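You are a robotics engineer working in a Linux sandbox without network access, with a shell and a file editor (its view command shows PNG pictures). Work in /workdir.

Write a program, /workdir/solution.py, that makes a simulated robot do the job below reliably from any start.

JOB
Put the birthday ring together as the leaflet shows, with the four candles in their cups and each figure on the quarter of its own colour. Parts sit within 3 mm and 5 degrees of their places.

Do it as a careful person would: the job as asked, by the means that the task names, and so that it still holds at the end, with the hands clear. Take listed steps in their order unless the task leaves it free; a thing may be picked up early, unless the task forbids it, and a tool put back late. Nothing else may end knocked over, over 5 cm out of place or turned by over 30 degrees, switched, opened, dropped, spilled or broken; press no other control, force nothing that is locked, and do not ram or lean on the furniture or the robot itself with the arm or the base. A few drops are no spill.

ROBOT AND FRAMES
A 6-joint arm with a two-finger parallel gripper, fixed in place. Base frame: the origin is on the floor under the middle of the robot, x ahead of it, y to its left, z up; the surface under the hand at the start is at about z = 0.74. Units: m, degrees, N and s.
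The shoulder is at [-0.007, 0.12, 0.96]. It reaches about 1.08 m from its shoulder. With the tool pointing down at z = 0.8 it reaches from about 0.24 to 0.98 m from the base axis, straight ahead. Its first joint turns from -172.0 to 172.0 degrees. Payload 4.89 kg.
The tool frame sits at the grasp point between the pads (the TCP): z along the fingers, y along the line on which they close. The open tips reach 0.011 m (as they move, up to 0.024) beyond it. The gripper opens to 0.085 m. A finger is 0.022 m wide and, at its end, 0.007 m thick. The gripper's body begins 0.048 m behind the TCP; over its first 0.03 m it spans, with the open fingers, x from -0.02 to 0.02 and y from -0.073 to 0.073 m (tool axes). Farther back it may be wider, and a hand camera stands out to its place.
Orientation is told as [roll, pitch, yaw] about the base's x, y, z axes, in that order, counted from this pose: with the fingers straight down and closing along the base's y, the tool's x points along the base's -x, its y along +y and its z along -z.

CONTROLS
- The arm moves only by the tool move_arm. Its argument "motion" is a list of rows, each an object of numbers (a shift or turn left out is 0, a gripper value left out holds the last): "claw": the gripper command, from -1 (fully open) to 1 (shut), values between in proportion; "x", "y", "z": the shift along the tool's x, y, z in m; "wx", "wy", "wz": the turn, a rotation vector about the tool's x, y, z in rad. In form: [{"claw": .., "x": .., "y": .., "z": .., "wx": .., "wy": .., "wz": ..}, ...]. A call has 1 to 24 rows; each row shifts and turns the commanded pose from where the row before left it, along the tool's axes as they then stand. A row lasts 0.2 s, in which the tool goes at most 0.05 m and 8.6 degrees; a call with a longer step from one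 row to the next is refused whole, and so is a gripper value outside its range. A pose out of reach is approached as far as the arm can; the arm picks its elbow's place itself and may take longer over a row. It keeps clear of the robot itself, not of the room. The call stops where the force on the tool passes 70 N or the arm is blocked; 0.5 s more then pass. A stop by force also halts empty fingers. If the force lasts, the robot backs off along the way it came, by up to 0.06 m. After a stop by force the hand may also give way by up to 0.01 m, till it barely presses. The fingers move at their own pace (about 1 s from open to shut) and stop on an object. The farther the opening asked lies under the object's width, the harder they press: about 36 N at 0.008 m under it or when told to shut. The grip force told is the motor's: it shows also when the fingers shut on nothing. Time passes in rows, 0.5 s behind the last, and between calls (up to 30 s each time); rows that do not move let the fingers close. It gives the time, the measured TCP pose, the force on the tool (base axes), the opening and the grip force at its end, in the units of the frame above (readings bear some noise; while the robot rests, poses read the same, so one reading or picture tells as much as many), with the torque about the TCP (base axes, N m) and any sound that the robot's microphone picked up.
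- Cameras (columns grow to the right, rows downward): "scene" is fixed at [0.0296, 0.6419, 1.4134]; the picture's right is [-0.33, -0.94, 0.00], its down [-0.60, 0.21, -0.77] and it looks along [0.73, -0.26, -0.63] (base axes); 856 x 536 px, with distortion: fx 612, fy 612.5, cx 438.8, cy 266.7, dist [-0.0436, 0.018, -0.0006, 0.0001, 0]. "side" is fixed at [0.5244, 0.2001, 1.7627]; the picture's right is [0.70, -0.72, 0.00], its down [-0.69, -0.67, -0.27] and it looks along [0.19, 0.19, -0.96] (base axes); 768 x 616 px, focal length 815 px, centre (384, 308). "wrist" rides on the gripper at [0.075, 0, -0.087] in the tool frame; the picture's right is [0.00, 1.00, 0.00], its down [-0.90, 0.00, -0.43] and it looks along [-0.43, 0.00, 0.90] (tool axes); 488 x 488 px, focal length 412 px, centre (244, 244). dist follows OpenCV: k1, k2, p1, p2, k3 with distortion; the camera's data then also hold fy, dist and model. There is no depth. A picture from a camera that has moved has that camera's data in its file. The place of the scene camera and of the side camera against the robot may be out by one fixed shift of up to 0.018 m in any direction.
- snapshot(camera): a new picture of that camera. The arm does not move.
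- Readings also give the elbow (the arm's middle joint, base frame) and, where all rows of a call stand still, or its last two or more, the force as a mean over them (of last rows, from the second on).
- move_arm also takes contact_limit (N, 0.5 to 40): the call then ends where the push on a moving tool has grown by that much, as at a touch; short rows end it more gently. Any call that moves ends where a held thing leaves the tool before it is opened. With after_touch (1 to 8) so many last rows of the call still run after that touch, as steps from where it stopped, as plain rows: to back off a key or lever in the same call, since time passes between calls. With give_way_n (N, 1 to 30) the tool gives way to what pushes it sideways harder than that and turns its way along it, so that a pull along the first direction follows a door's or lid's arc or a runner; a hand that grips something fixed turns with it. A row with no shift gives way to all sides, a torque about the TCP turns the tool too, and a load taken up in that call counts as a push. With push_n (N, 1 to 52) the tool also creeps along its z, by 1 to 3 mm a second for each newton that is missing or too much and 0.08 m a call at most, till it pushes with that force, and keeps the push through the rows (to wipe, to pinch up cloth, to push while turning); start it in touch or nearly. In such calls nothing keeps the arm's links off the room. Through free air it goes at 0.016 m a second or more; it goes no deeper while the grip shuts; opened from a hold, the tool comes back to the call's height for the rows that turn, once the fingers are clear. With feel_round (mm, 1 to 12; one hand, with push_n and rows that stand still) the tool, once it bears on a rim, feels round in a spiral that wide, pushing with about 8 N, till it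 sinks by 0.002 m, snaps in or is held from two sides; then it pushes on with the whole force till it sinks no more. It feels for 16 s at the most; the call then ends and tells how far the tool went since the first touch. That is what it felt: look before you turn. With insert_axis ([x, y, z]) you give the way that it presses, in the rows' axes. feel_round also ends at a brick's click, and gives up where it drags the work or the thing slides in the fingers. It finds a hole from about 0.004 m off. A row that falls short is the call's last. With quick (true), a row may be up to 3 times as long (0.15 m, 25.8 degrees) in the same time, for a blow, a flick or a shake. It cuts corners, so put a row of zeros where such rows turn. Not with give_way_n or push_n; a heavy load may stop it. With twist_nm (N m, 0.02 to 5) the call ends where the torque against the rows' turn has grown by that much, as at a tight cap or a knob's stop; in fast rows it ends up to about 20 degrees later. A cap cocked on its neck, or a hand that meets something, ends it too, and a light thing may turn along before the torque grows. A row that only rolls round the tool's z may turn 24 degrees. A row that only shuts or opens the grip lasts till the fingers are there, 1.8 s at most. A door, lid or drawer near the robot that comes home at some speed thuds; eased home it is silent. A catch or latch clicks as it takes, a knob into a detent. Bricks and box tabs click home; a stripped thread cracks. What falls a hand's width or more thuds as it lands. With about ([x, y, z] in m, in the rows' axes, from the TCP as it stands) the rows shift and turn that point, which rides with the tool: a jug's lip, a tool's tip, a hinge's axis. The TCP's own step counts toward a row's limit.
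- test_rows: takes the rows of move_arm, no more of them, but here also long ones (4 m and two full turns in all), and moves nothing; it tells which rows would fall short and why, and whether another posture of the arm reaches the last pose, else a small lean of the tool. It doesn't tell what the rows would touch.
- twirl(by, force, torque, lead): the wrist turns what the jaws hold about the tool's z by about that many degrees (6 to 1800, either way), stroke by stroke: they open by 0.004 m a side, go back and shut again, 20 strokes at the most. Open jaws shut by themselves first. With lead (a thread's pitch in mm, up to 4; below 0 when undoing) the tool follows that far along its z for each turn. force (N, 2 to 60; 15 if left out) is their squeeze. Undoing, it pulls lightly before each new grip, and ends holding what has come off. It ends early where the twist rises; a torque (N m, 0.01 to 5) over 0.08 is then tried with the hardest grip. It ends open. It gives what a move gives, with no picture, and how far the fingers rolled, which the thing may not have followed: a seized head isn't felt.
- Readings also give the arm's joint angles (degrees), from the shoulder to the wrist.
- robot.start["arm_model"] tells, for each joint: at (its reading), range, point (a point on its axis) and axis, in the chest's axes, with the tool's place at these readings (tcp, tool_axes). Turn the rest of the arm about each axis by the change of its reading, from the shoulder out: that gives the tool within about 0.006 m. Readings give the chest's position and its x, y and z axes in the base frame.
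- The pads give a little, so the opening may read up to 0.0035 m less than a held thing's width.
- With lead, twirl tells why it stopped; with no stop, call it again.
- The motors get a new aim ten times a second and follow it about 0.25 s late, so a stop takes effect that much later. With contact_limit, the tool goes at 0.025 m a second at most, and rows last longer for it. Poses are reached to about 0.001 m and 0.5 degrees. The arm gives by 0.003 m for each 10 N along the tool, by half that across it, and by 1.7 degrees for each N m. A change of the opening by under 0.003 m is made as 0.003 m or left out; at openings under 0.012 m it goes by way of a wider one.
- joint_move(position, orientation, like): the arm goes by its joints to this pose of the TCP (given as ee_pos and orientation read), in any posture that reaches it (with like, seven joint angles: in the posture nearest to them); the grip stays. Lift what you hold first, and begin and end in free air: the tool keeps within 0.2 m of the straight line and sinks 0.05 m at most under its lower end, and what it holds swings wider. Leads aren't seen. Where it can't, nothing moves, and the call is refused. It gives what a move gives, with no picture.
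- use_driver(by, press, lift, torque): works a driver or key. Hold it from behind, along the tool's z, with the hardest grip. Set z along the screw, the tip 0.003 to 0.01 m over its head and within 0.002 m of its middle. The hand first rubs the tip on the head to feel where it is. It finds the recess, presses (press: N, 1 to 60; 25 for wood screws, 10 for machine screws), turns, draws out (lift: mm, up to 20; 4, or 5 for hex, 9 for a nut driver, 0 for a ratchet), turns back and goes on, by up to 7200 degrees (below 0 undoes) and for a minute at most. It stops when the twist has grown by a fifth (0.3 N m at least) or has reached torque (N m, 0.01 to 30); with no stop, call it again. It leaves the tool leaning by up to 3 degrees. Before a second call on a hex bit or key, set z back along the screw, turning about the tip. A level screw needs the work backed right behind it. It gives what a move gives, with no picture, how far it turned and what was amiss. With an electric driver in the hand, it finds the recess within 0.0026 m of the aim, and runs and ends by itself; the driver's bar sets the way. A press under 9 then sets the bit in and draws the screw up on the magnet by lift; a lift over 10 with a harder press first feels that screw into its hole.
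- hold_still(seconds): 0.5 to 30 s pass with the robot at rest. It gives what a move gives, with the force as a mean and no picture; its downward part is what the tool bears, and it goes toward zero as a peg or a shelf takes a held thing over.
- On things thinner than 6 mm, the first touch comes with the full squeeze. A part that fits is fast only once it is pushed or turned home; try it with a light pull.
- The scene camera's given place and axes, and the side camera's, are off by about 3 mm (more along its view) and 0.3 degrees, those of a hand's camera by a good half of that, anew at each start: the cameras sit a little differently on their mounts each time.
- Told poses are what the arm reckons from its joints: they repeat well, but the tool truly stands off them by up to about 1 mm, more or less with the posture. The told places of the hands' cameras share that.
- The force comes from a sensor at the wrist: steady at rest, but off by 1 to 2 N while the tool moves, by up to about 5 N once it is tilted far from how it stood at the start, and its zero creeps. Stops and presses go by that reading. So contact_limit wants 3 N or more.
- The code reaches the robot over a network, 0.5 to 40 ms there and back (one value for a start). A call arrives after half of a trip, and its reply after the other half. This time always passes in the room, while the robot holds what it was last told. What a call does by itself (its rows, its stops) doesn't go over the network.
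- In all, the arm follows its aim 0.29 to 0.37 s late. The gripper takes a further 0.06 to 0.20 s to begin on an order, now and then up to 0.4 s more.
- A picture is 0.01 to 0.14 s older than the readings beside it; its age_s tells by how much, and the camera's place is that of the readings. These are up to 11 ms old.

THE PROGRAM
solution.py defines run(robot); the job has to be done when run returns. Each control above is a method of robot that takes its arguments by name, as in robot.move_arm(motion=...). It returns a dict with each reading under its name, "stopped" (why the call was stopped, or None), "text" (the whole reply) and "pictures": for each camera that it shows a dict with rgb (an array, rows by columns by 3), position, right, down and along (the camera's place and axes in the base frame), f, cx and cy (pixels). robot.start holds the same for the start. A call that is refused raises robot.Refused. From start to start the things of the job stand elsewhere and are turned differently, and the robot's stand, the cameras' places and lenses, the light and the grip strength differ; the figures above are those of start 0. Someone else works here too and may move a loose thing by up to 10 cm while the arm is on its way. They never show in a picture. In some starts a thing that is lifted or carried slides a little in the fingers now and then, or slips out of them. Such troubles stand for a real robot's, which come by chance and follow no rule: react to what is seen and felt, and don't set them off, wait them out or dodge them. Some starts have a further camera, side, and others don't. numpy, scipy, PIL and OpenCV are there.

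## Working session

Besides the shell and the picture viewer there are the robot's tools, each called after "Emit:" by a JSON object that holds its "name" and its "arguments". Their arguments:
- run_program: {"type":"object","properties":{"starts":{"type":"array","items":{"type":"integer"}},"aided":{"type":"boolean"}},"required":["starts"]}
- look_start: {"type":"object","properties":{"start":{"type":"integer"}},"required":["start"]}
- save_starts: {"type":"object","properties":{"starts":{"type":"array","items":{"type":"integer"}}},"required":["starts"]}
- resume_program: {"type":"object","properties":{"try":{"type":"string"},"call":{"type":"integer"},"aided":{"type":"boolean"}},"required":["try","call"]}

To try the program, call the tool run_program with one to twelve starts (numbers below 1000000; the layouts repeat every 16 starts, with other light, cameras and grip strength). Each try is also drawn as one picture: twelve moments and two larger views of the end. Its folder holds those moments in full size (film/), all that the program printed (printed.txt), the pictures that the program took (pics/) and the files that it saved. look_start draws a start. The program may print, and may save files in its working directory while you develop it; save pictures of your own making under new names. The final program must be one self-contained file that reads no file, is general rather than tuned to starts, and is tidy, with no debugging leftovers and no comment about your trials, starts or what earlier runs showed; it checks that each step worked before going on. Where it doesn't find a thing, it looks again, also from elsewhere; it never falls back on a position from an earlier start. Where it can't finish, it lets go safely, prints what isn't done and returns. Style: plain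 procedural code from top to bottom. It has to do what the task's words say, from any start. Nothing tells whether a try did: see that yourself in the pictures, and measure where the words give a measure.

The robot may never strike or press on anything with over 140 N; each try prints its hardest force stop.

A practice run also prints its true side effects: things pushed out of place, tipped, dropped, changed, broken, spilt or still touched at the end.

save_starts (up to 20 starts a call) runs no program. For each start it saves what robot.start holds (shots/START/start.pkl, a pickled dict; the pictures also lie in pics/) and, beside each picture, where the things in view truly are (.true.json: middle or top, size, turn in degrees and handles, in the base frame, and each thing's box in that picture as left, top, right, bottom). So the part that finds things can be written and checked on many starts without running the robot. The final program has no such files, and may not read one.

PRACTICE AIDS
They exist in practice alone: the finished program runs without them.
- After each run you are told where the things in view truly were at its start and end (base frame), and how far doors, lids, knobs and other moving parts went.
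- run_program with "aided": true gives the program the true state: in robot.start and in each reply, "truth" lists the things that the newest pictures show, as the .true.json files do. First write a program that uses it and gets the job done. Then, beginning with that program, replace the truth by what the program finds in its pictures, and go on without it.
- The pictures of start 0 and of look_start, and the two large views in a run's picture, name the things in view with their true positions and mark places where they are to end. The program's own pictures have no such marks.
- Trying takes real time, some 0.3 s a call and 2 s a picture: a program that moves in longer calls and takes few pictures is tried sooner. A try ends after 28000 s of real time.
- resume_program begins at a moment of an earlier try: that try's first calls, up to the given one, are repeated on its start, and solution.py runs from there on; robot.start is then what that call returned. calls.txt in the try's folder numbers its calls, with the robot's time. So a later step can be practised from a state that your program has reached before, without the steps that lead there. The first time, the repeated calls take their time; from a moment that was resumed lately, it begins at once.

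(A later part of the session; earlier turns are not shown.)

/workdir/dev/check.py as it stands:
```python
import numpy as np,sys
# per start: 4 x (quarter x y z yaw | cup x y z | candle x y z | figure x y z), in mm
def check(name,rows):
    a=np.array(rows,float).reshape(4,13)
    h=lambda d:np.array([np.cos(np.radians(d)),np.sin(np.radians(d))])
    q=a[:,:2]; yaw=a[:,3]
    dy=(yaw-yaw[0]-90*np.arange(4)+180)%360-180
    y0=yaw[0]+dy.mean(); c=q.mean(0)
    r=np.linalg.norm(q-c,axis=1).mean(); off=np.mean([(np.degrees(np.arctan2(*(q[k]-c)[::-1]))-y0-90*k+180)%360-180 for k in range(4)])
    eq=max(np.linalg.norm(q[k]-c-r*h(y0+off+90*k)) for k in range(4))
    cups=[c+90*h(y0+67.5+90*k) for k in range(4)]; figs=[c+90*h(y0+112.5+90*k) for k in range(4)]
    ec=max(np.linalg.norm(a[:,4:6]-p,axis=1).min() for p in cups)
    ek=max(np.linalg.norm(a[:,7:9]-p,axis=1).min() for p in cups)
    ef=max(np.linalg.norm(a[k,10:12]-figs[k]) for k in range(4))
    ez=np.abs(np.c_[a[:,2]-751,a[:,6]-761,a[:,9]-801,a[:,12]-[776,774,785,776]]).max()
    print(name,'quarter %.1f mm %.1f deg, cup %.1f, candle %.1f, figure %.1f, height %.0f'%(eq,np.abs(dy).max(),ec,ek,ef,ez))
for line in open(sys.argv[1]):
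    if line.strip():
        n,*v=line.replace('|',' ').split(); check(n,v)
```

View /workdir/v/a.png

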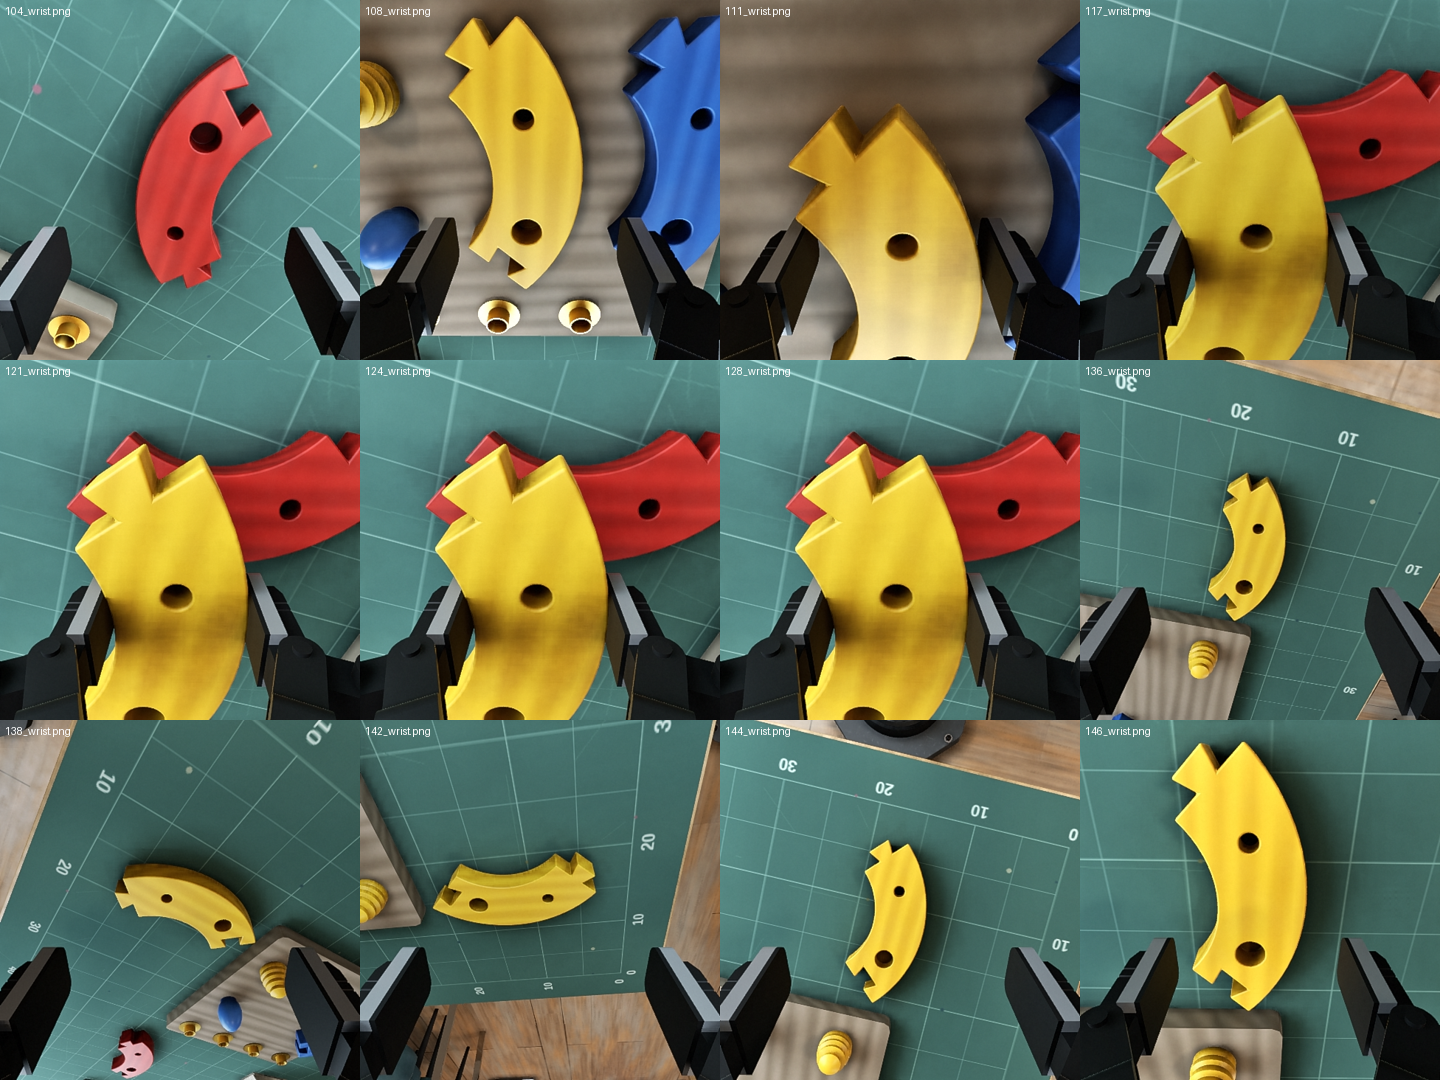

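```bash
cd /workdir && cmp solution.py keep/solution_021.py && cmp solution.py runs/022_start523/solution.py && echo same
cat > dev/end022.txt <<'EOF'
316 668 290 751 -30 700 275 761 572 291 801 640 310 776 | 557 260 751 60 572 291 761 700 275 801 538 231 774 | 588 149 751 150 557 164 761 557 163 801 616 130 785 | 698 180 751 -120 683 149 761 683 149 801 718 208 776
317 636 404 751 -60 577 274 761 655 376 801 621 435 776 | 525 433 751 30 476 351 761 553 453 801 494 419 774 | 496 323 751 120 553 453 761 476 351 801 511 292 785 | 606 294 751 -150 655 375 761 577 274 801 637 309 776
318 677 353 751 -71 595 237 761 606 417 801 668 386 776 | 574 404 751 18 509 333 761 509 333 801 540 396 774 | 523 301 751 109 691 321 761 595 237 801 532 268 785 | 626 251 751 -162 606 417 761 691 321 801 660 259 776
319 603 427 751 -32 613 285 761 634 411 801 575 447 776 | 491 401 751 58 487 305 761 508 431 801 470 373 774 | 517 289 751 149 507 431 761 486 305 801 546 269 785 | 629 316 751 -122 634 411 761 613 285 801 649 343 776
412 668 291 751 -30 700 277 761 572 293 801 640 311 776 | 558 262 751 60 572 293 761 700 277 801 538 233 774 | 588 151 751 150 557 165 761 557 166 801 617 132 785 | 698 181 751 -120 683 150 761 683 150 801 717 209 776
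413 637 404 751 -60 580 274 761 657 376 801 622 435 776 | 525 433 751 30 477 351 761 553 453 801 494 418 774 | 497 323 751 121 554 453 761 477 351 801 513 292 785 | 608 294 751 -150 657 376 761 580 274 801 639 309 776
414 653 350 751 -71 570 236 761 667 319 801 644 383 776 | 551 401 751 18 486 331 761 583 414 801 517 393 774 | 500 300 751 109 583 414 761 485 331 801 508 266 785 | 602 249 751 -162 667 318 761 570 236 801 636 256 776
415 603 426 751 -32 612 284 761 634 409 801 576 447 776 | 492 401 751 58 487 306 761 508 433 801 471 374 774 | 517 290 751 148 508 432 761 487 306 801 545 269 785 | 628 315 751 -122 634 409 761 612 284 801 649 342 776
520 611 343 751 -41 597 201 761 639 322 801 587 368 776 | 497 336 751 48 476 243 761 517 364 801 471 312 774 | 504 222 751 139 517 364 761 476 243 801 528 197 785 | 618 229 751 -132 639 322 761 597 201 801 643 253 776
521 663 298 751 -55 616 164 761 508 233 801 646 328 776 | 550 319 751 34 508 233 761 684 271 801 520 302 774 | 530 206 751 125 578 341 761 577 341 801 547 176 785 | 643 186 751 -146 685 271 761 616 164 801 673 203 776
522 613 461 751 -63 548 334 761 548 334 801 601 493 776 | 505 497 751 27 451 418 761 451 418 801 473 484 774 | 469 388 751 117 535 515 761 535 515 801 483 356 785 | 578 353 751 -153 632 431 761 632 431 801 610 366 776
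523 582 363 751 -54 430 294 761 605 337 801 565 392 776 | 470 381 751 36 495 403 761 495 403 801 440 363 774 | 452 268 751 126 539 227 761 539 227 801 470 238 785 | 565 250 751 -144 605 337 761 430 294 801 595 268 776
EOF
python3 dev/check.py dev/end022.txt
python3 - <<'EOF'
from PIL import Image, ImageDraw
import glob
W=Image.new('RGB',(4*330,3*330))
for i,s in enumerate([316,317,318,319,412,413,414,415,520,521,522,523]):
    f=sorted(glob.glob(f'/workdir/runs/022_start{s}/pics/*wrist*.png'))
    im=Image.open(f[-2]).convert('RGB').resize((330,330)); ImageDraw.Draw(im).text((5,5),str(s),fill='white')
    W.paste(im,(i%4*330,i//4*330))
W.save('/workdir/v/ends022.png')
EOF
python3 dev/lint.py; grep -n -i -E "start [0-9]|trial run|earlier|debug|TODO" solution.py; grep -c "Trouble:" runs/02[12]_*/printed.txt | grep -v ":0"
```

```text
same
316 quarter 0.4 mm 0.0 deg, cup 1.2, candle 2.1, figure 1.1, height 0
317 quarter 0.5 mm 0.0 deg, cup 1.0, candle 1.0, figure 0.8, height 0
318 quarter 0.5 mm 1.0 deg, cup 1.4, candle 1.4, figure 1.3, height 0
319 quarter 0.5 mm 1.0 deg, cup 1.0, candle 1.2, figure 1.2, height 0
412 quarter 0.5 mm 0.0 deg, cup 1.5, candle 1.3, figure 0.8, height 0
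413 quarter 0.8 mm 1.0 deg, cup 1.2, candle 1.6, figure 1.1, height 0
414 quarter 0.4 mm 1.0 deg, cup 1.0, candle 1.7, figure 1.2, height 0
415 quarter 0.0 mm 0.0 deg, cup 1.5, candle 1.7, figure 1.2, height 0
520 quarter 0.0 mm 1.0 deg, cup 1.2, candle 1.2, figure 1.4, height 0
521 quarter 0.5 mm 1.0 deg, cup 0.8, candle 1.1, figure 1.3, height 0
522 quarter 0.4 mm 0.0 deg, cup 1.3, candle 1.3, figure 1.3, height 0
523 quarter 0.5 mm 0.0 deg, cup 1.2, candle 1.2, figure 1.1, height 0
unused globals ['run']
long lines []
['circles', 'corners', 'foot', 'hoops', 'lines', 'middle', 'points', 'profile', 'rim_tangents', 'rims', 'skin', 'tangents']
runs/021_start306/printed.txt:1
runs/021_start309/printed.txt:3
runs/021_start310/printed.txt:4
runs/021_start313/printed.txt:1
runs/022_start316/printed.txt:1
runs/022_start317/printed.txt:2
runs/022_start318/printed.txt:2
```

View /workdir/v/ends022.png

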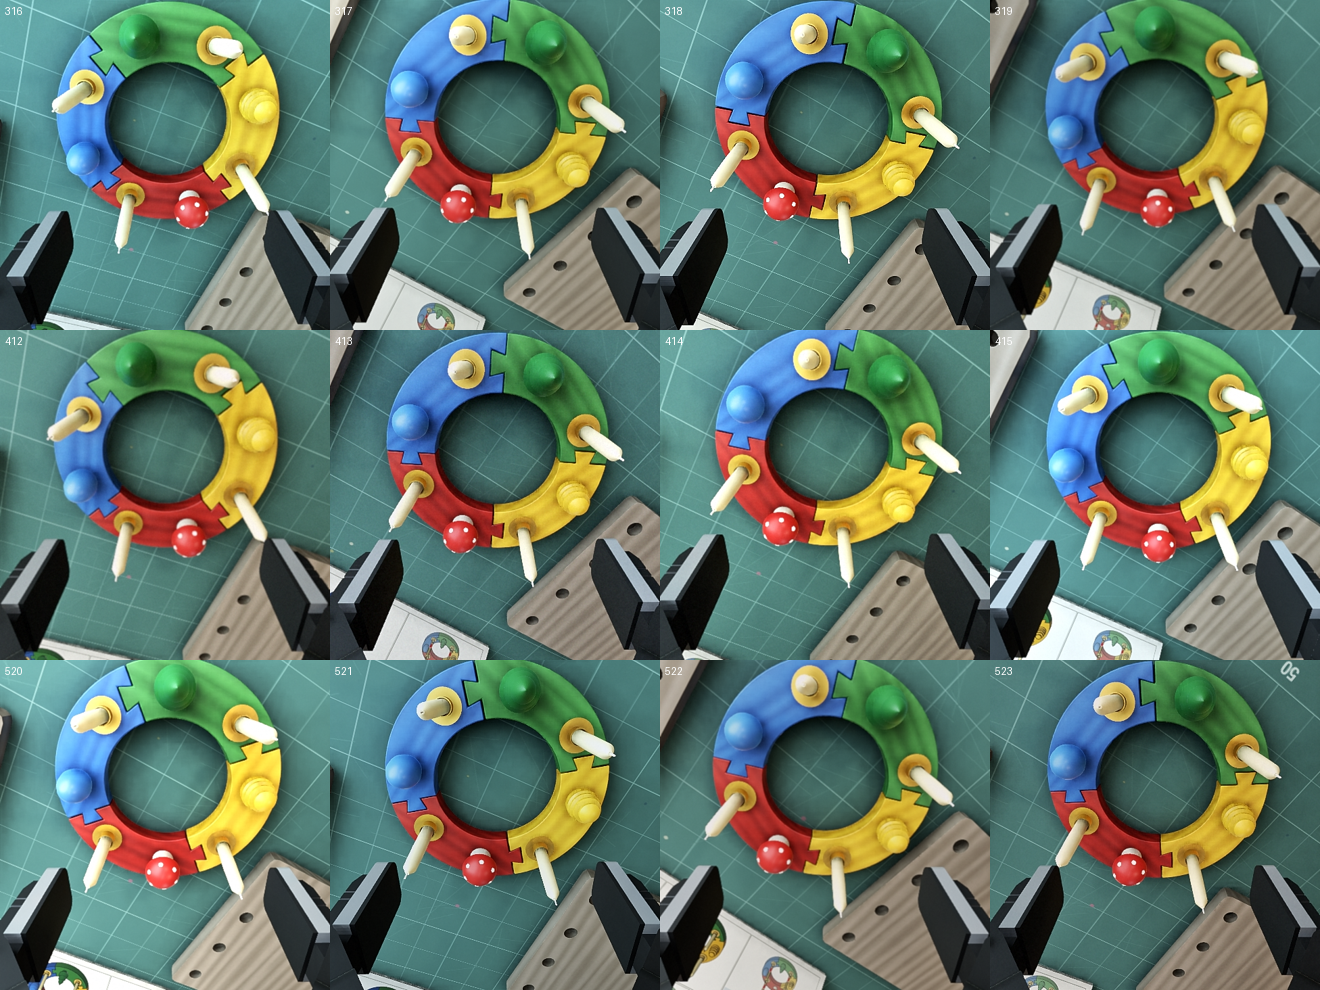

